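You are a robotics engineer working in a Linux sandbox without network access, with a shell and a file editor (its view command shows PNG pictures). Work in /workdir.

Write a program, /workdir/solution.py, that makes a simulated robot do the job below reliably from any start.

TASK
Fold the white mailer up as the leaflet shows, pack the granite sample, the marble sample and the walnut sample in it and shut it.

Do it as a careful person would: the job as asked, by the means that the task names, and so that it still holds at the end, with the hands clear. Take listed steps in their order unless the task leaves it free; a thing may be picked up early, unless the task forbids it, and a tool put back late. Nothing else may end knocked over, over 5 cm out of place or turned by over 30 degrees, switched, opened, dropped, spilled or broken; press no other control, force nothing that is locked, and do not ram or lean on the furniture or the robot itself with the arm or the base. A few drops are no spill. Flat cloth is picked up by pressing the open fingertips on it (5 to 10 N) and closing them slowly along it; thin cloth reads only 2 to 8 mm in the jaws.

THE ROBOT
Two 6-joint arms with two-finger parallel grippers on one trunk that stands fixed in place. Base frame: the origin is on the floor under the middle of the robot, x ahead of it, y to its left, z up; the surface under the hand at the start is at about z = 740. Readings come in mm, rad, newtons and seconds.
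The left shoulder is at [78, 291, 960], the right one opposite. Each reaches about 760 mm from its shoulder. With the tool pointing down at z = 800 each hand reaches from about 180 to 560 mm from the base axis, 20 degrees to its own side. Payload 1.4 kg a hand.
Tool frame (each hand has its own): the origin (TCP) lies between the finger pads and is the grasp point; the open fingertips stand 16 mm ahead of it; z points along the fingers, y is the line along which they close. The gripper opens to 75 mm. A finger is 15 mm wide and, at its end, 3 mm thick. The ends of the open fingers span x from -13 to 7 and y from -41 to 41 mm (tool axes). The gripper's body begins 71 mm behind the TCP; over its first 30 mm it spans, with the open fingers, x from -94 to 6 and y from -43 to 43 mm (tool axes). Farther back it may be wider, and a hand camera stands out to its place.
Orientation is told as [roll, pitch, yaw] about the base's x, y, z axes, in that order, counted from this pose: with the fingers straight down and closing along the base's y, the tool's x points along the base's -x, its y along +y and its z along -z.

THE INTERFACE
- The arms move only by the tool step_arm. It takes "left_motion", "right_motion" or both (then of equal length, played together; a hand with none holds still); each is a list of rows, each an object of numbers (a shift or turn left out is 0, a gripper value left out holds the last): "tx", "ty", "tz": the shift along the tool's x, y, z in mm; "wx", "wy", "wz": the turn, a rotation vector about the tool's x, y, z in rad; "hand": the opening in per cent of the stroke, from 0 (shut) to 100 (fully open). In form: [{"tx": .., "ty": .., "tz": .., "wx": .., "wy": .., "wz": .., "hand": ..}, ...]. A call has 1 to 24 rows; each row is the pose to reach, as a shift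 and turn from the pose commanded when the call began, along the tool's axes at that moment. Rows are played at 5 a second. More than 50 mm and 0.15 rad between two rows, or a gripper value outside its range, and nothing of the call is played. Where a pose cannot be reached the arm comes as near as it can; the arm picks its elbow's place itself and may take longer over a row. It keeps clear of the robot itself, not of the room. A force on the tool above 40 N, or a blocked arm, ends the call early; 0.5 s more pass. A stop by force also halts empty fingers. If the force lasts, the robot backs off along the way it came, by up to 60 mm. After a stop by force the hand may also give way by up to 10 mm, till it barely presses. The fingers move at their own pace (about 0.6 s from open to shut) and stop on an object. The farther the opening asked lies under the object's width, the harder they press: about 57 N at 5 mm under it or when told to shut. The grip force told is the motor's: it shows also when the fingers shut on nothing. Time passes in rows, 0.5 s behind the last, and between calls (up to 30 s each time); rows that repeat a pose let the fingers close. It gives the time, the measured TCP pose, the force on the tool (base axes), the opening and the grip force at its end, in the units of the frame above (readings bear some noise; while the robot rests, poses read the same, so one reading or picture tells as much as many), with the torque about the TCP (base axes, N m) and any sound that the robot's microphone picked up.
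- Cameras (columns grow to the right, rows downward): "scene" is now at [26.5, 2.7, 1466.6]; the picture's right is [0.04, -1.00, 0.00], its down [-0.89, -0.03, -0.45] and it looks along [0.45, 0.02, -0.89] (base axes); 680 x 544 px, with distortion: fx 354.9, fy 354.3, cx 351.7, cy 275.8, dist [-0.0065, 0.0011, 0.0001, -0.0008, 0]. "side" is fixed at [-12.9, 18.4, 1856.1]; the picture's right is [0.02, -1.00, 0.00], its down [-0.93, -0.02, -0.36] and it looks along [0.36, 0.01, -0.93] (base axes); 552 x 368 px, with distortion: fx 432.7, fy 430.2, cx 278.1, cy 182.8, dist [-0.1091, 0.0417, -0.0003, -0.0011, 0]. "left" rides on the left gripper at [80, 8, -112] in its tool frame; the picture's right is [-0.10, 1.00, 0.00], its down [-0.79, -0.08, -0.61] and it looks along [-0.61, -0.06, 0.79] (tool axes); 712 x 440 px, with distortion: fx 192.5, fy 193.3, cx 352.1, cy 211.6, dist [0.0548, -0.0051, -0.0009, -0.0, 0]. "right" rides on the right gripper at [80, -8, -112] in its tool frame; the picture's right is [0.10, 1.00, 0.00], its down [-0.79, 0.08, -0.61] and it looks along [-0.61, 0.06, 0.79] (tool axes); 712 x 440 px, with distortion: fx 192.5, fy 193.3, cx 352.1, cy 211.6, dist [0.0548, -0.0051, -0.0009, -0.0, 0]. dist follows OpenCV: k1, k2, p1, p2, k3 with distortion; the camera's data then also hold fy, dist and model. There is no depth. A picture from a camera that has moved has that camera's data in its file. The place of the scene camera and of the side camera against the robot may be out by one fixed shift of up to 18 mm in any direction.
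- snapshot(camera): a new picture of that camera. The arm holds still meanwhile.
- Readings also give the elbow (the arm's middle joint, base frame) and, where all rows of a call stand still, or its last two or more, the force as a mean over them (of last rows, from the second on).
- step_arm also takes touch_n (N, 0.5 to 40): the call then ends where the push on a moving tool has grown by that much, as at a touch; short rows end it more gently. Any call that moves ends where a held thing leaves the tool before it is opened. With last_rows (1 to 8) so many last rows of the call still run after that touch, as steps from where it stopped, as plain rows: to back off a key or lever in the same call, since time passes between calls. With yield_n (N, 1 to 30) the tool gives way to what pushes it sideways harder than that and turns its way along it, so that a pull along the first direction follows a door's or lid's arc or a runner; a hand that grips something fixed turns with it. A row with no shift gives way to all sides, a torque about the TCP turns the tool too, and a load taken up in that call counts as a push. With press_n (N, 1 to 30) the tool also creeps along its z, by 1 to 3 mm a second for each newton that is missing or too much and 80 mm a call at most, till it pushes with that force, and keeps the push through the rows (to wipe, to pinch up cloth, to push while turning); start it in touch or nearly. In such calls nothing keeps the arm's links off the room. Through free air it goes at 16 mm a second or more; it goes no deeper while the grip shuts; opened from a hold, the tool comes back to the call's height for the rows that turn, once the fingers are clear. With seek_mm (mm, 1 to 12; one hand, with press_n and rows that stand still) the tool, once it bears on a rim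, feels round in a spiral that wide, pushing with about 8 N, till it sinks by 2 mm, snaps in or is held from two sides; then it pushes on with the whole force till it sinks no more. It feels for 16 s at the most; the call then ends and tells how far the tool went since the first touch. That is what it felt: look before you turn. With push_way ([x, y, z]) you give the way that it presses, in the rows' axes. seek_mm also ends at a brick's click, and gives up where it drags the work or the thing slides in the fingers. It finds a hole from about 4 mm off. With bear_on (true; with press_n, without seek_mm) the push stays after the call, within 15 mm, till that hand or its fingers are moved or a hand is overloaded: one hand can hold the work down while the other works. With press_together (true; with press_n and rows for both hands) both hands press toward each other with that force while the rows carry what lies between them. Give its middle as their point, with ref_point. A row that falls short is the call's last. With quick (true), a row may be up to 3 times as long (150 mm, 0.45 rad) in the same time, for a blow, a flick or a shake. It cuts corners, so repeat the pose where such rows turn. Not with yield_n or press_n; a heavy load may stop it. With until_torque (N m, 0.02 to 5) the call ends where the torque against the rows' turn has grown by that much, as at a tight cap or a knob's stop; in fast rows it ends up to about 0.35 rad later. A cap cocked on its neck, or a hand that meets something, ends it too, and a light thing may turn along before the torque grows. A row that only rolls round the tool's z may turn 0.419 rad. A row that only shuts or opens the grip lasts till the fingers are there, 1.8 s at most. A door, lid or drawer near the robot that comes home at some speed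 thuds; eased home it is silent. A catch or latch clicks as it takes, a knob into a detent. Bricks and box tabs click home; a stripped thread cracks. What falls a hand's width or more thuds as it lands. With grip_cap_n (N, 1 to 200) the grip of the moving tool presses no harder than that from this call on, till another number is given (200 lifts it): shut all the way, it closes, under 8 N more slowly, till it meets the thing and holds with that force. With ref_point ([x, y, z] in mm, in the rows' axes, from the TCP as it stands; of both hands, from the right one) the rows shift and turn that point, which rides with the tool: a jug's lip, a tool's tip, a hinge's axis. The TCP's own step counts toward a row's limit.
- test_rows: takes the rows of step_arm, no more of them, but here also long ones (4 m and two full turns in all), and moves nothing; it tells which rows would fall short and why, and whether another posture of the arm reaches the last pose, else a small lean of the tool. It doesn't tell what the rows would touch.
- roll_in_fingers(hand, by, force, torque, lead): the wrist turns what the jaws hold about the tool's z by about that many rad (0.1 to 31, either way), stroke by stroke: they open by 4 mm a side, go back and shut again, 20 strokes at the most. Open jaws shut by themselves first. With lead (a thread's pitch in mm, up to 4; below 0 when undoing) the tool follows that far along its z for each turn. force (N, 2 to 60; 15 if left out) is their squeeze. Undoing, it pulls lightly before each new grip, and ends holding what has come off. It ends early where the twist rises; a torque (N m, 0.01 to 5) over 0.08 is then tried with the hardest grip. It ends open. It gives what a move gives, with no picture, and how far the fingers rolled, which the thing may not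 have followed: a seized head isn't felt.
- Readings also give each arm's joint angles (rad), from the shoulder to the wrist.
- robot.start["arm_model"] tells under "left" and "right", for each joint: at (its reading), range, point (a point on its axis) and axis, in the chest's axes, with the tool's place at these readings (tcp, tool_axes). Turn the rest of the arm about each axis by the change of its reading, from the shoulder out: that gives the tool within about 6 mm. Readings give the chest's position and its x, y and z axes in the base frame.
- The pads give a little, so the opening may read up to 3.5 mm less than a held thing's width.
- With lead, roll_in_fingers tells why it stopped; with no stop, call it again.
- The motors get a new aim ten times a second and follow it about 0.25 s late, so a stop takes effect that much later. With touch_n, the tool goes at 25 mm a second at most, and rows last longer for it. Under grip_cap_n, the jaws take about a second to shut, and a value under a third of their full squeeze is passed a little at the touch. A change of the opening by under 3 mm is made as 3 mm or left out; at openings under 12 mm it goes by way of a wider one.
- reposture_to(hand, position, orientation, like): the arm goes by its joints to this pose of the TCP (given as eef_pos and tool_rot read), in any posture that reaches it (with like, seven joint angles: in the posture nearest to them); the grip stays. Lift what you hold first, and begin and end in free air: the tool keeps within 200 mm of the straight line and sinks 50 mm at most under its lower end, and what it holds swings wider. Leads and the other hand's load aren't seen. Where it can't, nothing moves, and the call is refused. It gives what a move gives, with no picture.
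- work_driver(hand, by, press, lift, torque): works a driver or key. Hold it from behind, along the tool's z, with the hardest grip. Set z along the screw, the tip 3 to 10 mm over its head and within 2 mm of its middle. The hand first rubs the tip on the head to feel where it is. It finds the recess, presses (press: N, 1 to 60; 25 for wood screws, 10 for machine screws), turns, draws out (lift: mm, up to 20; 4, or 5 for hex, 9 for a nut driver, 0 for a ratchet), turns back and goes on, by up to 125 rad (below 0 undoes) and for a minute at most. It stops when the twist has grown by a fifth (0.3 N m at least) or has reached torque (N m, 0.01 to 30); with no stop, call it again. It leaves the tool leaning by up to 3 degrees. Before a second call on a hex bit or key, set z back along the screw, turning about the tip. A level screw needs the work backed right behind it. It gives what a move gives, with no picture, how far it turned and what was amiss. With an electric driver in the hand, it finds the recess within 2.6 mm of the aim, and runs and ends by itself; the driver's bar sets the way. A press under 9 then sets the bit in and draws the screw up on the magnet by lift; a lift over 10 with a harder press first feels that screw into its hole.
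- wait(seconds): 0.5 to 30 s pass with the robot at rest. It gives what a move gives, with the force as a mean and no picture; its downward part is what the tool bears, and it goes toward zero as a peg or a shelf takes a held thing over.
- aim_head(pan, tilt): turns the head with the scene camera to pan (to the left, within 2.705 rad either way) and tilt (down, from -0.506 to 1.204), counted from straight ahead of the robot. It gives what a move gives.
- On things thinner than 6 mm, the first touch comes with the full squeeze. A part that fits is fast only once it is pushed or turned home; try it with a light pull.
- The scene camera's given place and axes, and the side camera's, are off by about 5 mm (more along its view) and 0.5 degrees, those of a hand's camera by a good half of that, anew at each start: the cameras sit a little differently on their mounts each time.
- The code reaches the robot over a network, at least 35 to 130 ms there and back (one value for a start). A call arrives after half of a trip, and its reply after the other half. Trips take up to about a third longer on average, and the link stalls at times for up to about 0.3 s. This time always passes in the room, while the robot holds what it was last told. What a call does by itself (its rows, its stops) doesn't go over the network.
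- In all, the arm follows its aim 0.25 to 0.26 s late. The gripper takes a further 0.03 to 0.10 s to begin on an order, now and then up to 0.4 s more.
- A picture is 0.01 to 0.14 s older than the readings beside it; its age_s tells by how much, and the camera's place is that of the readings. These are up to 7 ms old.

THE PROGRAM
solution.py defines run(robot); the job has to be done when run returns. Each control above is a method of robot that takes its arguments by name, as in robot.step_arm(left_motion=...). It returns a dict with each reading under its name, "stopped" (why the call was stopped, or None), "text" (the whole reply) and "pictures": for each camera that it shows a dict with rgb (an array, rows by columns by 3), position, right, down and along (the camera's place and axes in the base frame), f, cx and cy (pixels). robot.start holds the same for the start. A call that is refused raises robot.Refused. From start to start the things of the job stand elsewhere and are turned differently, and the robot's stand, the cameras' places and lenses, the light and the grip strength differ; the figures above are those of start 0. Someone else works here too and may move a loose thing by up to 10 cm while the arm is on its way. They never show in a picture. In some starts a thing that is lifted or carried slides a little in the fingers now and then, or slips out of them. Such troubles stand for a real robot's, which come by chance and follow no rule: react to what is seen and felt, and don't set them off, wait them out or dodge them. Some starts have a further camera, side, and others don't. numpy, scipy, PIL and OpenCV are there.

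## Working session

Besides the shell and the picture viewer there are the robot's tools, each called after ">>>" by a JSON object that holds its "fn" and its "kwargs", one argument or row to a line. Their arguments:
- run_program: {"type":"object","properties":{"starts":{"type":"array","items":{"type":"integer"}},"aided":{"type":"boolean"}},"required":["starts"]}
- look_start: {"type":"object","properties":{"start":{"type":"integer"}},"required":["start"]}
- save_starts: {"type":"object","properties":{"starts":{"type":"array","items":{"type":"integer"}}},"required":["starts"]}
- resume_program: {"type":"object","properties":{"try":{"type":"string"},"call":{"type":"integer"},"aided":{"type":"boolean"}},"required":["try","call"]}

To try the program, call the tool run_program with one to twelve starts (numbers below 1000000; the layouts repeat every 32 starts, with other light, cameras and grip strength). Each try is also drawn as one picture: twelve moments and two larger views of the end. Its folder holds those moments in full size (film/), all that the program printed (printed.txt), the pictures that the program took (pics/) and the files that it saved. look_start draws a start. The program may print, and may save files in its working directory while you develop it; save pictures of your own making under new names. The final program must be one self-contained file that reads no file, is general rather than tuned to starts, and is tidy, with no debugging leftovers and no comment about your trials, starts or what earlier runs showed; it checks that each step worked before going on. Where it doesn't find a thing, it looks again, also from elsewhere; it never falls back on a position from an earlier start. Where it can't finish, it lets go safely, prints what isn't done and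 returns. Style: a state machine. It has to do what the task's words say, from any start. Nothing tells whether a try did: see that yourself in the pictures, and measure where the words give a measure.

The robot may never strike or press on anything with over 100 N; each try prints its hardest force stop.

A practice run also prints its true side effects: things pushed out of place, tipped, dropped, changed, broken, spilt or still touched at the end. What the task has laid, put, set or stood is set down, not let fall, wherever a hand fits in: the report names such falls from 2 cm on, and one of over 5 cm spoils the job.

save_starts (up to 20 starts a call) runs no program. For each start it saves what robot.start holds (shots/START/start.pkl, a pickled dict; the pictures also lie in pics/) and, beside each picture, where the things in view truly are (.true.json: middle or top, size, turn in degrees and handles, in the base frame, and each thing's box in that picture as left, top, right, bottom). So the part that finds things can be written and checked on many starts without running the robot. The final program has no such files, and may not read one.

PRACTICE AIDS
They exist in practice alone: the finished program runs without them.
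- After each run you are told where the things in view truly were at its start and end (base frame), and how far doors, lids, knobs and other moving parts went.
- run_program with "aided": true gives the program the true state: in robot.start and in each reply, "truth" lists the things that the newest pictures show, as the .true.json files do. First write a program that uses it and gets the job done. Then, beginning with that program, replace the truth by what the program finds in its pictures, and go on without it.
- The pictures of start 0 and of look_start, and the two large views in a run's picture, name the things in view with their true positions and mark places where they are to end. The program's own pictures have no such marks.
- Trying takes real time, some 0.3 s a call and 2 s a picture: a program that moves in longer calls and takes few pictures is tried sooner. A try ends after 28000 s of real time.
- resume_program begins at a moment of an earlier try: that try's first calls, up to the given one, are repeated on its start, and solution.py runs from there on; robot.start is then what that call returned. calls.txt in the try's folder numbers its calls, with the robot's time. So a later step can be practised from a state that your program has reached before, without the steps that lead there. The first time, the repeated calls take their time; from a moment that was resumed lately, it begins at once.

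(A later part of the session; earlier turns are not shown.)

```bash
cd /workdir/dev; cat lib/f_fold.py
```

```text
# ---------------------------------------------------------------- a hand at the mailer

# Ways for a hand's camera to face, in the hand's axes.
OUTWARD, FORWARD = (1, 0, 0), (0, -1, 0)
HOLDING = -0.36, 0.3, -1


class Hand:
    """An arm's steps and moves in the mailer's axes, with X counted toward the arm's own side."""

    def __init__(self, job, arm):
        self.job, self.rig, self.arm, self.end = job, job.rig, arm, arm.name + " "

    @property
    def axes(self):
        return self.job.mailer.axes * [-self.arm.side, 1, 1]

    @property
    def other(self):
        return self.job.left if self is self.job.right else self.job.right

    @property
    def place(self):
        return (self.arm.pose().p - self.job.mailer.origin) @ self.axes

    def step(self, place, pointing, camera, grip=0.0, push=(0, 0, 0), mailer=None):
        mailer = mailer or self.job.mailer
        axes = mailer.axes * [-self.arm.side, 1, 1]
        turned = tool_axes(axes @ pointing, axes @ camera)
        return self.arm.leaned(Step(mailer.origin + axes @ place, turned, grip, axes @ push))

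    def move(self, steps, speed, brace=None, **options):
        """Moves through the steps; the other hand, which holds the mailer, can brace it with a sideways force."""
        holder = self.other.arm
        braced = [] if brace is None else [(holder, holder.aim._replace(push=holder.aim.push * EZ + self.axes @ brace))]
        self.rig.move((self.arm, steps), *braced, speed=speed, **options)

    def swing(self, steps):
        self.rig.swing((self.arm, steps))

    def settle(self, tolerance=0.8):
        self.rig.settle(self.arm, tolerance=tolerance)

    def aside(self):
        """The step beside the mailer from which the hand's camera sees all of it."""
        return self.step((235, -50, 130), (-0.3, 0.15, -1), (1, -0.7, 0), mailer=self.job.station)

    def pin(self, place, pointing, camera, force):
        """Holds the mailer down with the shut fingertips."""
        turned = tool_axes(pointing, camera)
        touch = vec(*place) + EZ * max(abs(turned[2, 0]) * 6, abs(turned[2, 1]) * 2)
        over = vec(place[0], place[1] - 20 * (pointing[1] > 0.25), max(80, place[2] + 50))
        round_lid = [self.step((170, -85, 115), pointing, (1, -0.3, 0)), self.step((30, -55, 95), pointing, camera)]
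        self.swing(round_lid * (pointing is HOLDING) + [self.step(over, pointing, camera)])
        self.job.confirm()
        self.move(self.step(touch + 6 * EZ, pointing, camera), 18)
        self.settle(1.5)
        self.move([self.step(touch - 2 * EZ, pointing, camera, push=-EZ * share * force) for share in (0, 1)], 4)
        self.job.confirm(self.other.arm)

    def unpin(self, shift):
        free = self.arm.aim._replace(push=np.zeros(3))
        away = self.arm.leaned(free._replace(p=free.p + self.axes @ shift))
        self.move([free, free._replace(p=free.p + 8 * EZ), away], 15)

    def hold(self, place, force):
        """Holds the mailer down inside its walls, clear of the upright lid."""
        self.pin(place, HOLDING, OUTWARD, force)

    def leave(self):
        self.unpin((10, -30, 85))
        self.move(self.step((170, -85, 115), HOLDING, (1, -0.3, 0)), 25)
        self.swing(self.aside())


class Flap:
    """A flap that swings up from the bench, with the pad of one open finger at its free edge."""

    def __init__(self, hand, crease, outward, camera, pointing=None):
        self.hand, self.crease, self.outward, self.camera = hand, vec(*crease, 0), vec(*outward, 0), camera
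        self.pointing = -0.19 * self.outward - EZ if pointing is None else pointing
        closing = tool_axes(self.pointing, camera)[:, 1]
        self.offset = -14 * closing * np.sign(closing @ self.outward)

    def step(self, radius, angle, rise=0.0, inward=0.0, lift=0.0, behind=0.0):
        """The pad at a radius and angle from the crease, pushing toward the crease and round it."""
        along, normal = self.outward * cosd(angle) + EZ * sind(angle), EZ * cosd(angle) - self.outward * sind(angle)
        place = self.crease + along * radius - normal * behind + EZ * rise + self.offset
        return self.hand.step(place, self.pointing, self.camera, 28, normal * lift - along * inward)

    def pad(self):
        return self.hand.place - self.offset - self.crease

    def angle(self):
        return math.degrees(math.atan2(self.pad()[2], self.pad() @ self.outward))

    def engage(self, radius, force, rise=0.0):
        """Slides the pad along the bench against the edge and pushes on it. Gives the height of the bench."""
        hand, outside = self.hand, radius + 6
        hand.swing(self.step(outside, 0, 60))
        hand.move(self.step(outside, 0, 8 + rise), 15)
        hand.settle()
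        hand.move([self.step(outside, 0, rise), self.step(outside, 0, rise, lift=-7)], 3)
        height = self.pad()[2]
        hand.move([self.step(outside, 0, height, force / 2, -4 - 0.6 * force),
                   self.step(radius - 4, 0, height, force, -4 - 0.9 * force)], 3, brace=self.outward * 0.55 * force)
        hand.move([self.step(radius - 4, 0, height, force, -force * share) for share in (0.9, 0.6, 0.3, 0)], 3)
        return height

    def scoop(self, radius, force, lift, top, curl=0.0):
        """Raises the edge by the pad's friction, far enough for it to stay off the bench."""
        height = self.engage(radius, force)
        self.hand.move([self.step(radius - 4 - curl * (angle / top) ** 2.5, angle, height, force,
                                  lift * min(1, angle / 18)) for angle in np.linspace(0, top, 7)], 3)
        self.hand.rig.wait(4)
        self.hand.move([self.step(radius - 2, 0.6 * top, 0, 0.6 * force, lift / 2), self.step(radius + 3, top / 2),
                        self.step(radius + 15, top / 2), self.step(radius + 15, top / 2, 50)], 10, brace=np.zeros(3))


# ---------------------------------------------------------------- folding the tray

# Folded card springs back by some 40 per cent, so each crease is first bent well past its place.

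EAR_WANTED = 83


def flatten(hand, step, angle, goal):
    """Presses a wall on, harder each time, till it lies at the goal angle, and keeps it there."""
    aim, force = goal - 3, 7
    for _ in range(6):
        hand.move(step(aim, force), 6)
        missing = goal - angle()
        if missing < 1.2:
            break
        aim, force = min(aim + 0.55 * missing, goal + 10), min(force + 0.6 * missing, 20)
    hand.rig.wait(7)


def fold_front_wall(job, again):
    worker, holder = job.right, job.left
    if job.fold("front") < 4:
        holder.pin((-15, 18, 3), (-0.72, -0.2, -1), OUTWARD, 24)
        Flap(worker, (32, -61.5), (0, -1), OUTWARD, (-0.22, 0.19, -1)).scoop(63.2, 13 + min(again, 2), 4, 24)
        holder.unpin((20, 0, 75))
        job.expect({"front": 7})
    holder.pin((22, 18, 3), (-0.55, 0, -1), FORWARD, 22)
    flap, start = Flap(worker, (80, -61.5), (0, -1), OUTWARD, (-0.3, 0.25, -1)), job.fold("front")
    if start < 18:
        height = flap.engage(62, 7, 2)
        worker.move([flap.step(59, angle, height, 7, min(5, angle / 3)) for angle in (0, 5, 10, 15, 22, 30)], 4)
    else:
        worker.swing(flap.step(76, start - 10, 40))
        worker.move([flap.step(76, start - 10, 2), flap.step(55, start - 6, 2)], 8)
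    worker.move([flap.step(radius, angle, 2, inward, lift, behind) for radius, angle, inward, lift, behind
                 in ((58, 45, 5, 5, 0), (56, 60, 2, 4.5, 0), (53, 75, 0, 4, 2), (50, 90, 0, 4, 2))
                 if angle > min(start, 89)], 6)

    def over(angle, force):
        return flap.step(50, angle, 2, 0, force, 2)

    worker.move([over(angle, 4) for angle in (105, 120, 135, 145)], 6, brace=-EY)
    flatten(worker, over, flap.angle, 155 + 3 * min(again, 2))
    worker.move([over(angle, 0) for angle in (145, 120, 100, 84)] + [flap.step(70, 84), flap.step(100, 84)], 12)
    job.expect({"front": 92, "left front ear": -30, "right front ear": -30})
    worker.swing(worker.aside())
    holder.unpin((20, 0, 90))
    holder.swing(holder.aside())


def wing_grip(hand, reach, fold, grip, back=0.0, lift=0.0):
    """The fingers astride the right wing, which stands at that fold while the back wall stands at its own."""
    raised, crease, outward = turn(EX, back), vec(0, 61.5, 1.5), vec(cosd(fold), 0, sind(fold))
    twist = 0.36 * back
    place = raised @ (vec(97, 198, 1.5) + outward * reach - crease) + crease
    return hand.step(place, raised @ (-outward * cosd(twist) + EY * (0.05 - sind(twist))),
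                     raised @ (outward * sind(twist) - EY * cosd(twist)), grip, raised @ EZ * lift)


def raise_wing(job):
    """Bends the right wing up from the bench and brings the open fingers round it."""
    worker = job.right

    def spatula(X, Z, push=(0, 0, 0)):
        place = vec(X, 198, Z) + 20 * vec(-sind(26), 0, cosd(26))
        return worker.step(place, (-cosd(26), 0.05, -sind(26)), FORWARD, 40, push)

    if job.fold("right wing") > 25:
        worker.swing(wing_grip(worker, 105, 36, 34))
        worker.move(wing_grip(worker, 44, 36, 34), 10)
        return
    for force in (8, 10):
        if job.fold("right wing") < 7:
            Flap(worker, (97, 195), (1, 0), FORWARD).scoop(55, force, 3, 42)
            job.look([doubt("right wing", 0, 35)], [worker.arm])
    if job.fold("right wing") < 5:
        raise Trouble("the wing slipped off the finger")
    worker.swing(spatula(175, 50))
    worker.move(spatula(165, 9), 12)
    worker.settle()
    worker.move([spatula(162, 3, (0, 0, -1.5)), spatula(140, 3, (-1, 0, -1.5))], 5)
    worker.move([spatula(97 + 43 * cosd(angle), 3 + 43 * sind(angle), 2.5 * vec(-sind(angle), 0, cosd(angle)))
                 for angle in (10, 25, 40, 55, 62)], 6)
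    job.rig.wait(5)
    worker.move(wing_grip(worker, 44, 50, 34), 8)
    job.expect({"right wing": 33})


def lift_lid(job, again):
    """Starts the back wall's fold, with the lid's right wing for a handle."""
    worker, holder = job.right, job.left
    holder.pin((45, 185, 3), (-0.3, 0.3, -1), (1, -0.7, 0), 20)
    raise_wing(job)
    worker.move([wing_grip(worker, 44, 32, 24), wing_grip(worker, 24, 32, 16)], 7)
    holder.unpin((0, -45, 70))
    holder.pin((10, -12, 3), (-0.5, 0.05, -1), OUTWARD, 20)
    worker.move([wing_grip(worker, 24, 32, 0)] * 3, 25, grip_cap_n=6 + 3 * min(again, 2))
    worker.move([wing_grip(worker, 24, 32 - back / 6, 0, back, min(3, back / 5)) for back in (7, 15, 30)], 6)
    worker.move([wing_grip(worker, 24, 32 - back / 6, 0, back, 2) for back in (45, 60, 75, 88)], 9)
    job.rig.wait(4)
    worker.move([wing_grip(worker, 24, 17, 0, back) for back in (75, 60, 50)] + [wing_grip(worker, 24, 17, 30, 50)] * 2
                + [wing_grip(worker, 85, 17, 30, 50)], 14, grip_cap_n=200)
    job.expect({"back": 47, "right wing": 28})
    holder.unpin((60, 0, 90))
    job.rig.swing((holder.arm, holder.aside()), (worker.arm, worker.aside()))


def fold_back_wall(job, again):
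    """Pushes the lid over from behind, then slides down to the back wall and presses that."""
    worker, holder, level, steep = job.right, job.left, (-1, 0.15, -0.62), (-0.6, 0, -1)

    def behind(X, radius, angle, force=0.0, gap=8, pointing=level):
        along, normal = vec(0, cosd(angle), sind(angle)), vec(0, -sind(angle), cosd(angle))
        return worker.step(vec(X, 61.5, 1.5) + along * radius - normal * gap, pointing, FORWARD, 0, normal * force)

    def angle_now():
        _, Y, Z = worker.place - (0, 61.5, 1.5)
        return math.degrees(math.atan2(Z, Y) + math.asin(6 / math.hypot(Y, Z)))

    holder.pin((166, -25, 3), (-0.7, 0, -1), FORWARD, 24)
    start = max(min(job.fold("back") - 21, 60), 10)
    worker.swing(behind(190, 160, start))
    worker.move(behind(80, 160, start), 25)
    worker.move([behind(80, 162, angle, 1.6 * np.clip((angle - 40) / 50, 0, 1))
                 for angle in (27, 42, 60, 75, 90, 105, 120) if angle > start], 10)
    worker.move([behind(78, 130, 130, 1.8, 8, (-0.8, 0.05, -0.8)), behind(75, 85, 132, 2.8, 7, steep),
                 behind(72, 50, 135, 4, 7, steep), behind(72, 50, 145, 4, 6, steep)], 8)
    flatten(worker, lambda angle, force: behind(72, 50, angle, force, 6, steep), angle_now, 155 + 3 * min(again, 2))
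    worker.move([behind(72, 50, 145, 0, 7, steep), behind(72, 50, 132, 0, 7, steep), behind(75, 85, 130, 0, 8, steep),
                 behind(78, 130, 128, 0, 8, (-0.8, 0.05, -0.8))]
                + [behind(80, 162, angle) for angle in (120, 100, 85, 75)] + [behind(200, 150, 75)], 14)
    job.expect({"back": 91, "left back ear": -25, "right back ear": -25})
    worker.swing(worker.aside())
    holder.unpin((40, 0, 100))
    holder.swing(holder.aside())


def ear_pose(yaw):
    return vec(-cosd(yaw), sind(yaw), -1.1), vec(-sind(yaw), -cosd(yaw), 0)


def start_front_ear(hand):
    """Swings a front ear part way, straddled and pushed low down, so that its wall stays where it is."""
    def straddle(angle, grip, gap=0.0, force=0.0, Z=14):
        along, normal = vec(cosd(angle), sind(angle), 0), vec(-sind(angle), cosd(angle), 0)
        roll = min(angle, angle / 2)
        turned = tool_axes(-0.35 * along + (0.16 + (angle - roll) / 150) * normal - EZ, (cosd(roll), sind(roll), 0))
        closing = turned[:, 1] * np.sign(turned[:, 1] @ normal)
        place = vec(105, -61.5, Z) + along * 46 - normal * (1.5 + gap + 6 * sind(angle - roll)) + closing * grip / 2
        return hand.step(place, turned[:, 2], turned[:, 0], grip, normal * force)

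    hand.swing(straddle(-22, 64, 31, Z=85))
    hand.move(straddle(-22, 64, 31), 15)
    hand.move([straddle(-18, 40, 10), straddle(-8, 30, 0, 1.5)]
              + [straddle(angle, 30, 0, 2.5) for angle in (10, 25, 40, 55)], 8)
    hand.rig.wait(3)
    hand.move([straddle(40, 30, 6), straddle(28, 36, 16), straddle(28, 36, 16, Z=80)], 14)


def fold_ear(hand, wall, peak):
    way = -1 if wall == "front" else 1

    def behind(angle, gap=0.0, force=0.0, reach=44, rise=0):
        up, inward = vec(0, way * cosd(88), sind(88)), vec(0, -way * sind(88), cosd(88))
        along, normal = EX * cosd(angle) + inward * sind(angle), inward * cosd(angle) - EX * sind(angle)
        pose = ear_pose(np.interp(angle, [0, 60, 150], [-15, 5, 28] if wall == "front" else [-5, 8, 38]))
        gap += 1.5 + np.abs(normal @ tool_axes(*pose)) @ [6, 2, 0]
        place = vec(105, way * 61.5, 1.5 + rise) + up * 15 + along * reach - normal * gap
        return hand.step(place, *pose, 0, normal * force)

    if wall == "front":
        if hand.job.fold(hand.end + "front ear") < 20:
            start_front_ear(hand)
        hand.swing(behind(0, 18, reach=80, rise=50))
        hand.move([behind(0, 18, reach=72), behind(0, 16, reach=46)], 15)
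        hand.move([behind(angle, 0, 2) for angle in (15, 30, 45, 60)], 8)
    else:
        hand.swing(hand.step((165, 122, 85), *ear_pose(-10)))
        hand.move(hand.step((126, 122, 16), *ear_pose(-10)), 15)
        hand.move([hand.step(place, *ear_pose(-10)) for place in ((136, 104, 16), (146, 84, 16))]
                  + [behind(angle, 0, 2.5 * min(1, (angle + 20) / 30)) for angle in (0, 15, 30, 45, 60)], 8)
    hand.move([behind(angle, 0, 2) for angle in (75, 90, 105, 120, 132, 143, peak)], 8)
    hand.rig.wait(6)
    hand.move([behind(angle) for angle in (140, 125, 105, 88)] + [behind(75, 10), behind(70, 45, rise=40)], 14)
    hand.job.expect({f"{hand.end}{wall} ear": 90, wall: 82})


def fold_ears(worker, again):
    job, holder = worker.job, worker.other
    holder.hold((30, -12, 3), 22)
    for wall in ("front", "back"):
        if job.fold(f"{worker.end}{wall} ear") < EAR_WANTED:
            fold_ear(worker, wall, 155 + 4 * min(again, 2))
    worker.swing(worker.aside())
    holder.leave()


def square_walls(job, again):
    """Pushes the front and back walls upright, where folding the ears has left them leaning out."""
    worker, holder, extra = job.right, job.left, 2 * min(again, 2)
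    holder.hold((30, -12, 3), 22)
    pose = (-0.7, 0.2, -1), (1, -0.7, 0)
    worker.swing(worker.step((95, -105, 100), *pose))
    worker.move([worker.step((85, -105, 42), *pose), worker.step((85, -64 + extra, 42), *pose, 0, (0, 2.5, 0))], 10)
    job.rig.wait(2)
    worker.move([worker.step(place, *pose) for place in ((85, -100, 42), (190, -100, 110))], 15)
    pose = (-1, 0.15, -0.62), FORWARD
    worker.swing(worker.step((220, 40, 150), *pose))
    worker.move([worker.step((X, 150, 150), *pose) for X in (200, 80)], 25)
    worker.move(worker.step((80, 62 - 2 * extra, 150), *pose), 12)
    job.rig.wait(2)
    worker.move([worker.step((X, 120, 150), *pose) for X in (80, 200)], 15)
    job.expect({"front": 91, "back": 90})
    worker.swing(worker.aside())
    holder.leave()


def side_folds(end, angle):
    return {end + part: angle for part in ("outer", "top", "inner")}


def locked_folds(end):
    return side_folds(end, 90) | {end + "front ear": 90, end + "back ear": 90}


def side_done(job, end):
    """Both tabs were heard to click home; or the wall has been pressed home three times and is seen to stay."""
    standing = all(job.fold(name) > 70 for name in side_folds(end, 90))
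    return job.clicks[end] > 1 or job.tries[end + "side"] > 2 and standing


def side_step(hand, X, Z, pitch, grip=0.0, push=(0, 0, 0)):
    """The upper fingertip at a place by the side wall, with the fingers pointing in and down by the pitch."""
    place = vec(X, -12, Z) - vec(-sind(pitch), 0, cosd(pitch)) * grip / 2
    return hand.step(place, (-cosd(pitch), 0.5 * sind(pitch) ** 2, -sind(pitch)), FORWARD, grip, push)


def rolling(hand, angle, pitch, grip, force):
    """The upper fingertip on the side wall's inner half, which has come over by that angle."""
    top = min(angle - 10, 88)
    return side_step(hand, 108.3 - 6.7 * sind(top) - 47 * sind(angle) + 3 * cosd(angle),
                     64.5 + 6.7 * cosd(top) + 47 * cosd(angle) + 3 * sind(angle), pitch, grip,
                     -force * vec(cosd(angle), 0, sind(angle)))


def raise_flat_side(worker):
    """Lifts a side wall's strip by its far end and sweeps it up and over the ears."""
    job = worker.job

    def raising(angle, pitch=35, grip=0):
        return side_step(worker, 108.3 + 108 * cosd(angle) + 2 * sind(angle), 1.5 + 108 * sind(angle) - 2 * cosd(angle),
                         pitch, grip, 1.5 * vec(-sind(angle), 0, cosd(angle)))

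    for force in (5, 6.5):
        if job.fold(worker.end + "top") < 9:
            Flap(worker, (108.3, -10), (1, 0), FORWARD).scoop(133, force, 1.2, 38, 15)
            job.look([doubt(worker.end + "top", 0, 45)], [worker.arm])
    if job.fold(worker.end + "top") < 7:
        raise Trouble("the side wall slipped off the finger")
    worker.swing(side_step(worker, 265, 60, 35))
    worker.move([side_step(worker, X, 6, 35) for X in (255, 226)], 10)
    worker.move([raising(10), raising(20), raising(35), raising(50, 38, 20), raising(65, 48, 50), raising(80, 60, 75),
                 raising(95, 72, 75), raising(108, 84, 75)], 9)
    worker.move([rolling(worker, 55, 88, 75, 3)] + [rolling(worker, angle, 90, 75, 3) for angle in (70, 85, 100)]
                + [rolling(worker, 115, 90, 72, 2.5)], 6)


def raise_curled_side(worker):
    """Stands up a side wall that has sprung back: the lower finger pushes it, the upper one reaches over it."""
    def pushing(X, Z, pitch=45, grip=75, force=0.0):
        return side_step(worker, X - grip * sind(pitch), Z + grip * cosd(pitch), pitch, grip, (-force, 0, 0))

    worker.swing(pushing(215, 60))
    worker.move([pushing(195, 22), pushing(150, 22)], 12)
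    worker.move([pushing(128, 36, force=2), pushing(113, 50, force=3), pushing(112, 52, 70, 70, 2),
                 rolling(worker, 115, 90, 56, 2.5)], 6)


def lock_side(worker):
    """Pinches the double wall, draws its inner half down till the tabs click into the floor, and presses them home."""
    def upright(X, Z, grip, outward=0.0, down=0.0):
        return worker.step((X, -12, Z), (0, 0.5, -1), FORWARD, grip, (outward, 0, -down))

    rig, before = worker.rig, worker.rig.clicks
    worker.move([upright(109.8 - grip / 2, Z, grip) for Z, grip in ((22, 34), (12, 36), (10, 36))], 4)
    worker.settle()
    worker.move([upright(109.8 - grip / 2, Z, grip) for Z, grip in ((10.5, 28), (11, 20), (12, 14))], 4)
    for force in (4, 6, 3, 5):
        worker.move([upright(105.3, 13, 5)] * 4, 4, grip_cap_n=30)
        if rig.clicks > before + 1:
            break
        worker.move([upright(105.3, 13, 5, force)] * 2 + [upright(107, 13, 13, force), upright(108, 12, 16, force),
                                                          upright(108, 8, 16, force, force)], 2, grip_cap_n=6)
        worker.move([upright(105.3, 8, 16), upright(105.3, 13, 16)], 3)
    worker.move([upright(105.3, Z, grip) for Z, grip in ((12, 14), (12, 24), (30, 36), (90, 36))]
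                + [upright(105, Z, 0) for Z in (90, 77)], 10, grip_cap_n=200)
    worker.settle()
    worker.move([upright(104.5, Z, 0, 0, force) for Z, force in ((68, 3), (67, 22), (67, 22), (68, 0), (100, 0))], 4)
    return rig.clicks - before


def roll_side(worker, again):
    """Stands a side wall up, rolls its inner half over the ears and locks it."""
    job, holder, end = worker.job, worker.other, worker.end
    holder.hold((50, -15, 3), 22)
    if job.fold(end + "top") + job.fold(end + "inner") < 60:
        raise_flat_side(worker)
    else:
        raise_curled_side(worker)
    worker.move([rolling(worker, 125, 90, 56, 2), rolling(worker, 140, 90, 42, 1), rolling(worker, 155, 90, 31, 0)], 5)
    job.clicks[end] += lock_side(worker)
    job.expect(locked_folds(end) | {"front": 90, "back": 90})
    worker.swing(worker.aside())
    holder.leave()


def flatten_wing(job, again):
    """Bends the right wing back, out of the right side wall's way."""
    worker, holder = job.right, job.left

    def before(angle, force=0.0, gap=0, reach=38, Z=104):
        along, normal = vec(cosd(angle), -sind(angle), 0), vec(sind(angle), cosd(angle), 0)
        yaw = np.interp(angle, [-45, 40], [35, 60])
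        return worker.step(vec(97, 61.5, Z) + along * reach - normal * (4 + gap), (-cosd(yaw), sind(yaw), -0.75),
                           (cosd(yaw), -sind(yaw), 0), 0, normal * force)

    holder.hold((12, -15, 3), 25)
    worker.swing(before(45, 0, 25, 80, 130))
    worker.move(before(45, 0, 12), 15)
    worker.move([before(30, 1), before(10, 3), before(-10, 4), before(-30, 4), before(-50 - 8 * min(again, 1), 4)], 7)
    job.rig.wait(5)
    worker.move([before(-25), before(0), before(15, 0, 15), before(15, 0, 25, 90, 120)], 14)
    job.expect({"right wing": -3})
    worker.swing(worker.aside())
    holder.leave()


# ---------------------------------------------------------------- folding the lid

def middle_of_load(hand):
    """A place on the packed sample that lies nearest to the middle of the box."""
    places = [place * [-hand.arm.side, 1, 1] for place in hand.job.packed.values()]
    return min(places, key=lambda place: abs(place[0] - 10)) + (4, -20, 18)


def fold_tuck_flap(job, again):
    """Pinches the tuck flap from the side and rolls it over; the lid gives way backward meanwhile."""
    worker, holder, rest = job.right, job.left, job.fold("tuck")

    def astride(fold, lid, grip=0, away=0):
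        along = vec(0, -sind(lid + fold), cosd(lid + fold))
        place = vec(68, 61.5 - 120 * sind(lid), 64.5 + 120 * cosd(lid)) + along * 22 + vec(1, -0.15, -0.1) * away
        return worker.step(place, -EX * cosd(28) - along * sind(28), -along, grip)

    holder.hold(middle_of_load(holder), 25)
    rest, lid = max(rest, 0), np.clip(job.fold("back") + job.fold("lid") - 90, -10, 5)
    worker.swing(astride(rest, lid, 50, 100))
    worker.move(astride(rest, lid, 50), 15)
    worker.move([astride(rest, lid)] * 3, 25, grip_cap_n=200)
    worker.move([astride(fold, -0.27 * fold) for fold in (15, 30, 45, 60, 75, 90, 100, 112 + 5 * min(again, 1))
                 if fold > rest], 8)
    job.rig.wait(5)
    worker.move([astride(90, -20), astride(68, -8)], 12)
    worker.move([astride(64, -4), astride(64, -4, 30), astride(64, -4, 30), astride(64, -4, 30, 100)], 14)
    job.expect({"tuck": 62, "lid": -5})
    worker.swing(worker.aside())
    holder.leave()


def fold_wing(worker, again):
    job, holder = worker.job, worker.other

    def behind(angle, force=0.0, gap=0, reach=36):
        along, normal = vec(cosd(angle), -sind(angle), 0), vec(-sind(angle), -cosd(angle), 0)
        yaw = np.interp(angle, [0, 90, 168], [0, 15, 48])
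        pointing, camera = vec(-cosd(yaw), sind(yaw), -math.tan(math.pi / 6)), vec(-sind(yaw), -cosd(yaw), 0)
        place = vec(97, 61.5, 104) + along * reach - normal * (1.5 + gap + 6 * abs(camera @ normal))
        return worker.step(place, pointing, camera, 0, normal * force)

    holder.hold(middle_of_load(holder), 25)
    worker.swing(behind(0, 0, 34, 110))
    worker.move([behind(0, 0, 26), behind(0, 0, 10)], 15)
    worker.move([behind(0, 2), behind(15, 4.5), behind(30, 5), behind(45, 4)], 6)
    worker.move([behind(angle, 3.5) for angle in (60, 75, 90, 105, 120, 135, 150, 160, 172 + 5 * min(again, 2))], 8)
    job.rig.wait(7)
    worker.move([behind(angle) for angle in (150, 130, 110, 95)] + [behind(90, 0, 60)], 14)
    job.expect({worker.end + "wing": 94, "lid": -9})
    worker.swing(worker.aside())
    holder.leave()


def shut_lid(job, again):
    """Tips the lid forward, takes lid and tuck flap between the fingers and steers the flap behind the front wall."""
    worker, holder = job.right, job.left

    def behind(lid, force=0.0, gap=0, X=40):
        along, normal = vec(0, -sind(lid), cosd(lid)), vec(0, cosd(lid), sind(lid))
        place = vec(X, 61.5, 64.5) + along * 104 + normal * (8 + gap)
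        return worker.step(place, (-1, 0.15, -0.62), FORWARD, 0, -normal * force)

    def astride(lid, tuck, reach=28, away=0, slack=0, effort=1):
        lean, flap = np.interp(lid, [35, 70], [12, 38]), lid + tuck
        crease, along = vec(-10, 61.5 - 120 * sind(lid), 64.5 + 120 * cosd(lid)), vec(0, -sind(flap), cosd(flap))
        flap_normal, lid_normal, closing = (vec(0, cosd(angle), sind(angle)) for angle in (flap, lid, lean))
        pointing = unit(vec(-0.4, sind(lean), -cosd(lean)))
        grip = (reach * sind(tuck) + 1.5 - 1.5 * cosd(tuck)) / cosd(lid - lean)
        place = crease + along * reach + 1.5 * flap_normal + closing * grip / 2 - pointing * away
        push = -effort * (flap_normal * np.clip((tuck - 66) / 7, 0, 6) + 2 * lid_normal)
        return worker.step(place, pointing, OUTWARD, grip + slack, push)

    def on_top(lid, force):
        place = vec(-10, 61.5 - 100 * sind(lid), 67 + 100 * cosd(lid)) - 30 * vec(0, cosd(30), sind(30))
        return worker.step(place, (-0.4, sind(30), -cosd(30)), OUTWARD, 60, -force * EZ)

    holder.pin((105, -15, 66), (-0.65, 0.1, -1), FORWARD, 22)
    if job.fold("lid") < 25:
        start = min(job.fold("back") + job.fold("lid") - 94, -12)
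        worker.swing(behind(start, 0, 15, 200))
        worker.move(behind(start, 0, 15), 25)
        worker.move([behind(0, 1), behind(15, 3), behind(30, 3), behind(45, 2.5), behind(65, 2.5)], 10)
        job.rig.wait(4)
        worker.move([behind(50), behind(30), behind(25, 0, 20)], 14)
        job.expect({"lid": 35})
        worker.move(astride(36, 70, 28, 50, 24, 0), 25)
    else:
        worker.swing([worker.step((150, -60, 200), (-0.4, 0.2, -1), OUTWARD), astride(36, 70, 28, 50, 24, 0)])
    job.confirm(worker.arm)
    worker.move([astride(36, 70, 28, 0, 24, 0), astride(38, 85, 28, 0, 14), astride(42, 100, 28, 0, 6),
                 astride(48, 110), astride(54, 114), astride(60, 114), astride(66, 112), astride(73, 106, 24)], 6)
    worker.move([on_top(76, 2), on_top(82, 4), on_top(90, 8), on_top(90, 16), on_top(90, 16)], 5)
    job.rig.wait(5)
    worker.move([on_top(90, 0), on_top(40, 0)], 8)
    job.expect({"lid": 90, "tuck": 88, "left wing": 91, "right wing": 91})
    worker.swing(worker.aside())
    holder.unpin((20, 0, 50))
    holder.swing(holder.aside())
```

```bash
cd /workdir/dev; cat lib/a_kin.py lib/b_rig.py lib/c_box.py
```

```text
import math
import re
from collections import Counter, namedtuple
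from contextlib import suppress

import cv2
import numpy as np
from scipy.ndimage import map_coordinates
from scipy.spatial.distance import cdist
from scipy.spatial.transform import Rotation

# ---------------------------------------------------------------- geometry

TABLE = 740.0
EX, EY, EZ = np.eye(3)
DOWN = np.diag([-1.0, 1.0, -1.0])


def vec(*values):
    return np.array(values, float)


def unit(v):
    return v / (np.linalg.norm(v) + 1e-12)


def cross(a, b):
    return np.array([a[1] * b[2] - a[2] * b[1], a[2] * b[0] - a[0] * b[2], a[0] * b[1] - a[1] * b[0]])


def rot(v):
    """Rotation matrix of a rotation vector."""
    return cv2.Rodrigues(np.asarray(v, float))[0]


def rotvec(R):
    return Rotation.from_matrix(R).as_rotvec()


def turn(axis, degrees):
    return rot(axis * math.radians(degrees))


def wrap(degrees):
    return (degrees + 180.0) % 360.0 - 180.0


def sind(degrees):
    return math.sin(math.radians(degrees))


def cosd(degrees):
    return math.cos(math.radians(degrees))


def tool_axes(pointing, camera):
    """Axes of a tool whose fingers point one way and whose camera side faces, as near as it can, another."""
    z = unit(vec(*pointing))
    x = unit(vec(*camera) - (vec(*camera) @ z) * z)
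    return np.array([x, cross(z, x), z]).T


# A fingertip pose, with the opening (mm) and the force (N) that the fingertips are to exert there.
Step = namedtuple("Step", "p R grip push", defaults=(0.0, np.zeros(3)))


def lifted(step, height):
    return step._replace(p=step.p + EZ * height)


def blend(a, b, t):
    """The step a fraction t of the way from step a to step b."""
    return Step(a.p + (b.p - a.p) * t, a.R @ rot(rotvec(a.R.T @ b.R) * t), a.grip + (b.grip - a.grip) * t,
                a.push + (b.push - a.push) * t)


# ---------------------------------------------------------------- arms

JOINT_LOW = vec(-2.583, -1.536, 0.035, -1.536, 0.035, -2.059)
JOINT_HIGH = vec(3.019, 2.059, 3.054, 1.536, 3.107, 2.059)
JOINT_ZERO = vec(0, 0, math.pi / 2, 0, math.pi / 2, 0)
JOINT_POINTS = vec([60, 300, 919], [80, 300, 960], [80, 300, 1224], [325, 300, 1284], [399, 300, 1284],
                   [399, 300, 1284])
LINK_MASSES = vec(0.1, 1.47, 0.98, 0.47, 0.4, 0.75)
STIFFNESS = vec(240, 330, 220, 15, 13.5, 10)
TIP = vec(0.0, 0.0, 16.0)

# Spheres that cover a finger (x, mm behind the tip, radius) and the rest of the hand (x, y, z from the tips, radius).
FINGER_SPHERES = [(0, 5, 9), (-6, 18, 14), (-4, 34, 14), (-22, 34, 14), (-6, 52, 17), (-34, 52, 18), (-10, 72, 21),
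                  (-44, 72, 24), (-74, 72, 22)]
HAND_SPHERES = [(-22, -26, -100, 34), (-22, 26, -100, 34), (-68, -26, -100, 34), (-68, 26, -100, 34),
                (-44, 0, -140, 45), (-44, 0, -185, 50), (20, 0, -140, 16), (50, 0, -138, 16), (80, 0, -132, 30)]

# Spread of the calibration terms: joint offsets, sag, play, base shift and tilt, camera mount.
ARM_SPREAD = np.concatenate([[0.015, 0.02, 0.025, 0.04, 0.03, 0.05], [1e-6, 0.001, 0.001, 0.008, 0.008, 0.01],
                             [1e-6, 0.002, 0.002, 0.003, 0.002, 0.002], [10, 10, 5], [0.008] * 3,
                             [3, 3, 3], [0.006] * 3])


def forward(side, q):
    """TCP place and axes, and the joints' points and axes, at joint angles q."""
    axes = vec([0, 0, -side], [0, 1, 0], [0, 1, 0], [0, 1, 0], [0, 0, side], [-side, 0, 0])
    R, t, points, turned = np.eye(3), np.zeros(3), [], []
    for axis, point, angle in zip(axes, JOINT_POINTS * [1, side, 1], q - JOINT_ZERO):
        points.append(R @ point + t)
        turned.append(R @ axis)
        step = rot(axis * angle)
        t = R @ (point - step @ point) + t
        R = R @ step
    tool = R @ vec([0, 0, 1], [0, 1, 0], [-1, 0, 0])
    return R @ vec(565.3, 300 * side, 1240) + t, tool, np.array(points), np.array(turned)


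def inverse(side, p, R):
    """Joint angles that put the TCP at p with axes R, or None."""
    wrist = p - 166.3 * R[:, 2] - 44 * R[:, 0] - vec(60, 300 * side, 960)
    swing = math.atan2(wrist[1], wrist[0])
    out = vec(math.cos(swing), math.sin(swing), 0)
    normal = vec(-out[1], out[0], 0)
    lean = float(np.clip(R[:, 2] @ normal, -1, 1))
    link = unit(R[:, 2] - lean * normal)
    wrist = wrist - 74 * link
    r, h = wrist @ out - 20, wrist[2]
    upper, lower, crank = 264.0, math.hypot(245, 60), math.atan2(60, 245)
    cosine = (r * r + h * h - upper ** 2 - lower ** 2) / (2 * upper * lower)
    if abs(cosine) > 1:
        return None
    bend = math.acos(cosine)
    rise = math.atan2(h, r) + math.atan2(lower * math.sin(bend), upper + lower * cosine)
    pitch = (rise - bend - crank - math.atan2(link[2], link @ out) + math.pi) % (2 * math.pi) - math.pi
    x0 = cross(normal, link)
    roll = math.atan2(R[:, 0] @ cross(R[:, 2], x0), R[:, 0] @ x0)
    return vec(-side * swing, math.pi / 2 - rise, bend + crank, pitch, math.pi / 2 + side * math.asin(lean),
               -side * roll)


def joint_room(q):
    """How far (rad) the nearest joint is from its limit."""
    return -1.0 if q is None else float(min((q - JOINT_LOW).min(), (JOINT_HIGH - q).min()))


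def body_room(side, q):
    """How far (mm) the hand is from the robot's platform and from the arm's own column."""
    p, R, points, _ = forward(side, q)
    parts = np.vstack([p + vec([0, 0, 0], [-30, 0, -45], [80, 8 * side, -112], [-44, 0, -90]) @ R.T, points[3]])
    over = np.maximum(np.abs(parts) - [157, 450, 853], 0)
    over[:, 0] *= parts[:, 0] > 0
    beside = parts - [60, 300 * side, 998]
    beside[:, 2] = np.maximum(beside[:, 2], 0)
    return min((np.linalg.norm(over, axis=1) - [17, 30, 24, 57, 45]).min(),
               (np.linalg.norm(beside, axis=1) - [77, 90, 81, 103, 94]).min())


def kept_clear(side, q):
    """Joint angles like q, with the hand moved out and up as far as the robot's body calls for."""
    p, R = forward(side, q)[:2]
    away = unit((p - (0, 300 * side, 0)) * [1, 1, 0] + (50, 0, 80))
    for shift in range(0, 80, 4):
        moved = inverse(side, p + away * shift, R)
        if joint_room(moved) > 0.02 and body_room(side, moved) > 9:
            return moved
    return q


def gravity_torques(side, q):
    p, R, points, axes = forward(side, q)
    centres = np.array([points[0], (points[1] + points[2]) / 2, (points[2] + points[3]) / 2,
                        (points[3] + points[4]) / 2, points[4] + 20 * R[:, 2], p + R @ vec(-35, 0, -90)])
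    mass = np.cumsum(LINK_MASSES[::-1])[::-1]
    lever = np.cumsum((centres * LINK_MASSES[:, None])[::-1], 0)[::-1] - points * mass[:, None]
    return 9.81e-3 * (lever[:, 0] * axes[:, 1] - lever[:, 1] * axes[:, 0])


class Arm:
    """One arm: its calibration, its commanded pose and its last readings. Poses are those of the fingertips."""

    def __init__(self, name):
        self.name = name
        self.side = 1 if name == "left" else -1
        self.base = vec(60, 300 * self.side, TABLE)
        self.terms = np.zeros(len(ARM_SPREAD))
        self.trim = np.zeros(3)
        self.command = self.read = self.joints = self.force = self.gap = self.aim = None

    def take(self, reply):
        angles = Rotation.from_euler("xyz", reply[self.name + "_tool_rot"])
        self.read = vec(*reply[self.name + "_eef_pos"]), angles.as_matrix() @ DOWN
        self.joints = np.delete(vec(*reply[self.name + "_joint angles"]), 2)
        self.force = vec(*reply[self.name + "_contact_force"])
        self.gap = reply[self.name + "_finger_gap"]

    def true_tcp(self, q, terms=None):
        c = self.terms if terms is None else terms
        torque = gravity_torques(self.side, q)
        p, R, points, _ = forward(self.side, q + c[:6] + c[6:12] * torque + c[12:18] * np.tanh(torque / 0.05))
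        tilt = rot(c[21:24])
        return points[0] + tilt @ (p - points[0]) + c[18:21], tilt @ R

    def pose(self):
        """Where the fingertips truly are."""
        p, R = self.true_tcp(self.joints)
        p = p + self.read[0] - forward(self.side, self.joints)[0]
        return Step(p + R @ TIP, R, self.gap)

    def spheres(self):
        """Centres and radii of spheres that cover the arm; the last three cover its camera."""
        tips, points = self.pose(), forward(self.side, self.joints)[2]
        fingers = [(x, way * (self.gap / 2 + r / 3), -back, r) for x, back, r in FINGER_SPHERES for way in (-1, 1)]
        hand = np.array(fingers + HAND_SPHERES)
        along = np.linspace(0, 1, 6)[:, None]
        links = np.vstack([points[1] + (points[2] - points[1]) * along, points[2] + (points[3] - points[2]) * along,
                           points[4], points[4] - 45 * tips.R[:, 2]])
        return np.vstack([links, tips.p + hand[:, :3] @ tips.R.T]), np.concatenate([np.full(14, 54.0), hand[:, 3]])

    def solve(self, step):
        """The joint angles to command for a step, or None."""
        goal = step.p - step.R @ TIP
        p, R = goal, step.R
        q = inverse(self.side, p, R)
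        for _ in range(2):
            if q is None:
                return None
            at, turned = self.true_tcp(q)
            p, R = p + goal - at, step.R @ turned.T @ R
            q = inverse(self.side, p, R)
        if q is not None and step.push.any():
            _, _, points, axes = forward(self.side, q)
            q = q + np.cross(axes, step.p - points) @ step.push / 1000 / STIFFNESS
        return q

    def reaches(self, step, margin=0.06):
        q = self.solve(step)
        return joint_room(q) > margin and q[2] > 0.55 and body_room(self.side, q) > 8

    def leaned(self, step, headroom=0.0):
        """The step, with the fingers leaning out or in as far as the reach, there and so much higher, calls for."""
        axis = cross(unit((step.p - self.base) * [1, 1, 0]), EZ)
        for degrees in sorted(range(-21, 46, 3), key=abs):
            tried = step._replace(R=turn(axis, degrees) @ step.R)
            if all(self.reaches(lifted(tried, height)) for height in {0.0, headroom}):
                return tried
        return step

    def resync(self):
        grip = self.gap if self.aim is None else self.aim.grip
        self.command, self.aim, self.trim = self.read, self.pose()._replace(grip=grip), np.zeros(3)


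# ---------------------------------------------------------------- motion

class Trouble(Exception):
    """A step of the job did not work."""


class Rig:
    """Both arms, moved through true fingertip poses."""

    def __init__(self, robot):
        self.robot = robot
        self.carrying, self.clicks = False, 0
        self.head_terms = np.zeros(6)
        self.left, self.right = self.arms = Arm("left"), Arm("right")
        self.take(robot.start)
        for arm in self.arms:
            arm.resync()

    def take(self, reply):
        self.reply = reply
        for arm in self.arms:
            arm.take(reply)

    def other(self, arm):
        return self.left if arm is self.right else self.right

    def move(self, *jobs, speed=25.0, **options):
        """Moves arms along straight lines through their steps, at so many mm a row. False if it was stopped."""
        plans = []
        for arm, way in jobs:
            at, steps = arm.aim, []
            for step in way if isinstance(way, list) else [way]:
                count = max(np.linalg.norm(step.p - at.p) / speed, np.linalg.norm(rotvec(at.R.T @ step.R)) / 0.11,
                            np.linalg.norm(step.push - at.push) / 5, 1)
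                count = math.ceil(count - 1e-6)
                steps += [blend(at, step, i / count) for i in range(1, count + 1)]
                at = step
            plans.append((arm, [(step, arm.solve(step._replace(p=step.p + arm.trim))) for step in steps]))
        return self.play(plans, options)

    def swing(self, *jobs):
        """Moves arms by their joints through free air, each through its steps."""
        plans = []
        for arm, way in jobs:
            arm.trim = np.zeros(3)
            at, rows = inverse(arm.side, *arm.command), []
            at = arm.joints if at is None else at
            for step in way if isinstance(way, list) else [way]:
                q = arm.solve(step)
                if q is None:
                    raise Trouble(f"the {arm.name} hand can't reach {step.p.round()}")
                count = math.ceil(max(np.abs(q - at)[:3].sum() / 0.1, np.abs(q - at).sum() / 0.2, 1))
                rows += [(step, kept_clear(arm.side, at + (q - at) * i / count)) for i in range(1, count)] + [(step, q)]
                at = q
            plans.append((arm, rows))
        return self.play(plans, {})

    def play(self, plans, options):
        """Plays rows of (step, joint angles). A call that ends because card slid off the fingers is taken up again."""
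        plans = [(arm, self.spaced(arm, rows)) for arm, rows in plans]
        length = max(len(rows) for _, rows in plans)
        plans = [(arm, rows + rows[-1:] * (length - len(rows))) for arm, rows in plans]
        for first in range(0, length, 24):
            motion = {}
            for arm, rows in plans:
                p0, R0 = arm.command
                motion[arm.name + "_motion"] = [
                    dict(zip(("tx", "ty", "tz", "wx", "wy", "wz", "hand"),
                             map(float, (*R0.T @ (p - p0), *rotvec(R0.T @ R), np.clip(step.grip / 0.75, 0, 100)))))
                    for step, p, R in rows[first:first + 24]]
            self.take(self.robot.step_arm(**motion, **options))
            self.clicks += "".join(re.findall("heard:.*", self.reply["text"])).count("click")
            halted = self.reply["stopped"] or "short" in self.reply["text"]
            for arm, rows in plans:
                step, p, R = rows[first:first + 24][-1]
                arm.aim, arm.command = step, (p, R)
                if halted:
                    arm.resync()
            lost = re.search(r"row (\d+).*held thing left", self.reply["text"])
            if lost and not self.carrying:
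                done = min(first + int(lost[1]), length - 1)
                return self.play([(arm, [(step, inverse(arm.side, p, R)) for step, p, R in rows[done:]])
                                  for arm, rows in plans], options)
            if halted and "touch_n" in options and self.reply["stopped"]:
                return False
            if halted:
                raise Trouble("a move ended early: " + str(self.reply["stopped"] or "out of reach"))
        return True

    @staticmethod
    def spaced(arm, rows):
        """TCP poses for the rows' joint angles, with more rows put in where one would be too long."""
        out, at = [], Step(*arm.command)
        for step, q in rows:
            if joint_room(q) < 0.004:
                raise Trouble(f"the {arm.name} hand can't reach {step.p.round()}")
            to = Step(*forward(arm.side, q)[:2])
            count = math.ceil(max(np.linalg.norm(to.p - at.p) / 45, np.linalg.norm(rotvec(at.R.T @ to.R)) / 0.14, 0.5))
            out += [(step, *blend(at, to, i / count)[:2]) for i in range(1, count + 1)]
            at = to
        return out

    def settle(self, *arms, tolerance=0.8):
        """Takes out what the soft joints leave of the way, in free air."""
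        for _ in range(3):
            errors = [(arm, arm.aim.p - arm.pose().p) for arm in arms]
            errors = [(arm, error) for arm, error in errors if np.linalg.norm(error) > tolerance]
            if not errors:
                return
            for arm, error in errors:
                arm.trim = np.clip(arm.trim + 0.9 * error, -8, 8)
            self.move(*[(arm, arm.aim) for arm, _ in errors])

    def anchor(self, arm):
        """Makes the commanded pose known again, in free air."""
        reply = self.reply
        place, angles = reply[arm.name + "_eef_pos"], reply[arm.name + "_tool_rot"]
        arm.resync()
        self.take(self.robot.reposture_to(hand=arm.name, position=place, orientation=angles,
                                          like=reply[arm.name + "_joint angles"]))

    def picture(self, arm=None):
        camera = arm.name if arm else "scene"
        return Picture(self.robot.snapshot(camera=camera)["pictures"][camera], self, arm)

    def wait(self, seconds):
        self.take(self.robot.wait(seconds=seconds))


# ---------------------------------------------------------------- the mailer

# The mailer's own axes: X along the front wall to the right, Y toward the lid, Z up; the origin is under the floor's
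# middle. A panel is (parent, a point of its crease, the way it extends from there, its outline), all of the flat blank.
def mirrored(points, sx=-1, sy=1):
    return [(x * sx, y * sy) for x, y in points]


def both_halves(half):
    return half + mirrored(half)[::-1]


EAR = [(105, 63.5), (108, 63.5), (160, 65), (163.7, 69), (163.7, 106.8), (138.7, 120.6), (105, 123)]
WING = [(97, 127.4), (100.1, 127.6), (114.5, 132.2), (129.2, 144.4), (142, 161.3), (152, 178.4), (152.1, 219.1),
        (97, 238.4)]
PANELS = {
    "floor": (None, (0, 0), (0, 1), both_halves([(108.3, -61.5), (108.3, 61.5)])),
    "front": ("floor", (0, -61.5), (0, -1), both_halves([(105, -61.5), (105, -124.7), (10, -124.8), (7, -118), (2, -115)])),
    "back": ("floor", (0, 61.5), (0, 1), both_halves([(105, 61.5), (105, 124.5)])),
    "lid": ("back", (0, 124.5), (0, 1), both_halves([(98.5, 124.5), (98.5, 244.3)])),
    "tuck": ("lid", (0, 244.3), (0, 1), both_halves([(93, 244.3), (93, 284.8), (86.7, 295.7), (75.5, 301.9)])),
}
for sx, end in ((-1, "left "), (1, "right ")):
    PANELS.update({
        end + "front ear": ("front", (105 * sx, 0), (sx, 0), mirrored(EAR, sx, -1)),
        end + "back ear": ("back", (105 * sx, 0), (sx, 0), mirrored(EAR, sx)),
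        end + "wing": ("lid", (97 * sx, 0), (sx, 0), mirrored(WING, sx)),
        end + "outer": ("floor", (108.3 * sx, 0), (sx, 0),
                        mirrored([(108.3, -62), (171.3, -63), (171.3, 63), (108.3, 62)], sx)),
        end + "top": (end + "outer", (171.3 * sx, 0), (sx, 0),
                      mirrored([(171.3, -61), (178, -59.1), (178, 59.1), (171.3, 61)], sx)),
        end + "inner": (end + "top", (178 * sx, 0), (sx, 0),
                        mirrored([(178, -59.1), (241.3, -56), (241.3, 56), (178, 59.1)], sx)),
    })


NAMES = list(PANELS)
CREASES = np.array([(*PANELS[name][1], 1.5) for name in NAMES])
CREASE_AXES = np.array([(PANELS[name][2][1], -PANELS[name][2][0], 0.0) for name in NAMES])


def rides_on(name, other):
    return name is not None and (name == other or rides_on(PANELS[name][0], other))


RIDES_ON = np.array([[rides_on(name, other) for other in NAMES] for name in NAMES])
PANEL_MAP = np.full((900, 1000), -1, np.int32)
for index, name in enumerate(NAMES):
    corners = np.round((np.array(PANELS[name][3]) + [250, 135]) * 2).astype(np.int32)
    cv2.fillPoly(PANEL_MAP, [corners], index)


def panel_at(flat):
    """The index of the panel at points of the flat blank, or -1."""
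    cells = np.clip((flat[..., :2] + [250, 135]) * 2 + 0.5, 0, [999, 899]).astype(int)
    return PANEL_MAP[cells[..., 1], cells[..., 0]]


def panel_edges(spacing=6.0):
    """Points along all panels' edges: the panel, the place, the outward way, and whether the card is cut there."""
    rows = []
    for index, name in enumerate(NAMES):
        corners = np.array([(x, y, 1.5) for x, y in PANELS[name][3]])
        for a, b in zip(corners, np.roll(corners, -1, 0)):
            count = int(np.linalg.norm(b - a) / spacing - 0.3)
            for k in range(count):
                p, out = a + (b - a) * (k + 0.5) / count, cross(unit(b - a), EZ)
                out = out if panel_at(p - 2 * out) == index else -out
                other = int(panel_at(p + 1.2 * out))
                crease = other >= 0 and (PANELS[name][0] == NAMES[other] or PANELS[NAMES[other]][0] == name)
                if not (abs(p[0]) > 240 and 19 < abs(p[1]) < 46):
                    rows.append((index, p, out, not crease))
    return [np.array(column) for column in zip(*rows)]


EDGE_PANEL, EDGE_PLACE, EDGE_OUT, EDGE_CUT = panel_edges()


class Mailer:
    """Where the mailer lies (x, y, yaw in degrees) and how far each crease is folded (degrees)."""

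    def __init__(self, x, y, yaw, folds=()):
        self.pose = vec(x, y, yaw)
        self.folds = {name: 0.0 for name in NAMES} | dict(folds)

    @property
    def origin(self):
        return vec(*self.pose[:2], TABLE)

    @property
    def axes(self):
        return turn(EZ, self.pose[2])

    def at(self, X, Y, Z):
        return self.origin + self.axes @ vec(X, Y, Z)

    def local(self, p):
        return (p - self.origin) @ self.axes

    def changed(self, folds=()):
        return Mailer(*self.pose, self.folds | dict(folds))

    def frames(self):
        """For each panel, the rotation and shift that take its points from the flat blank to the base frame."""
        turns, shifts = [self.axes], [self.origin]
        for name, crease, axis in list(zip(NAMES, CREASES, CREASE_AXES))[1:]:
            parent, fold = NAMES.index(PANELS[name][0]), turn(axis, self.folds[name])
            turns.append(turns[parent] @ fold)
            shifts.append(turns[parent] @ (crease - fold @ crease) + shifts[parent])
        return np.array(turns), np.array(shifts)

    def points(self, name, flat):
        """Base-frame places of points (X, Y, Z of the flat blank) on a panel."""
        turns, shifts = self.frames()
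        return np.asarray(flat, float) @ turns[NAMES.index(name)].T + shifts[NAMES.index(name)]

    def distance_from(self, other):
        """The farthest that a corner of the floor lies from where the other mailer has it."""
        return max(np.linalg.norm(self.at(X, Y, 0) - other.at(X, Y, 0)) for X in (-108, 108) for Y in (-61, 61))
```

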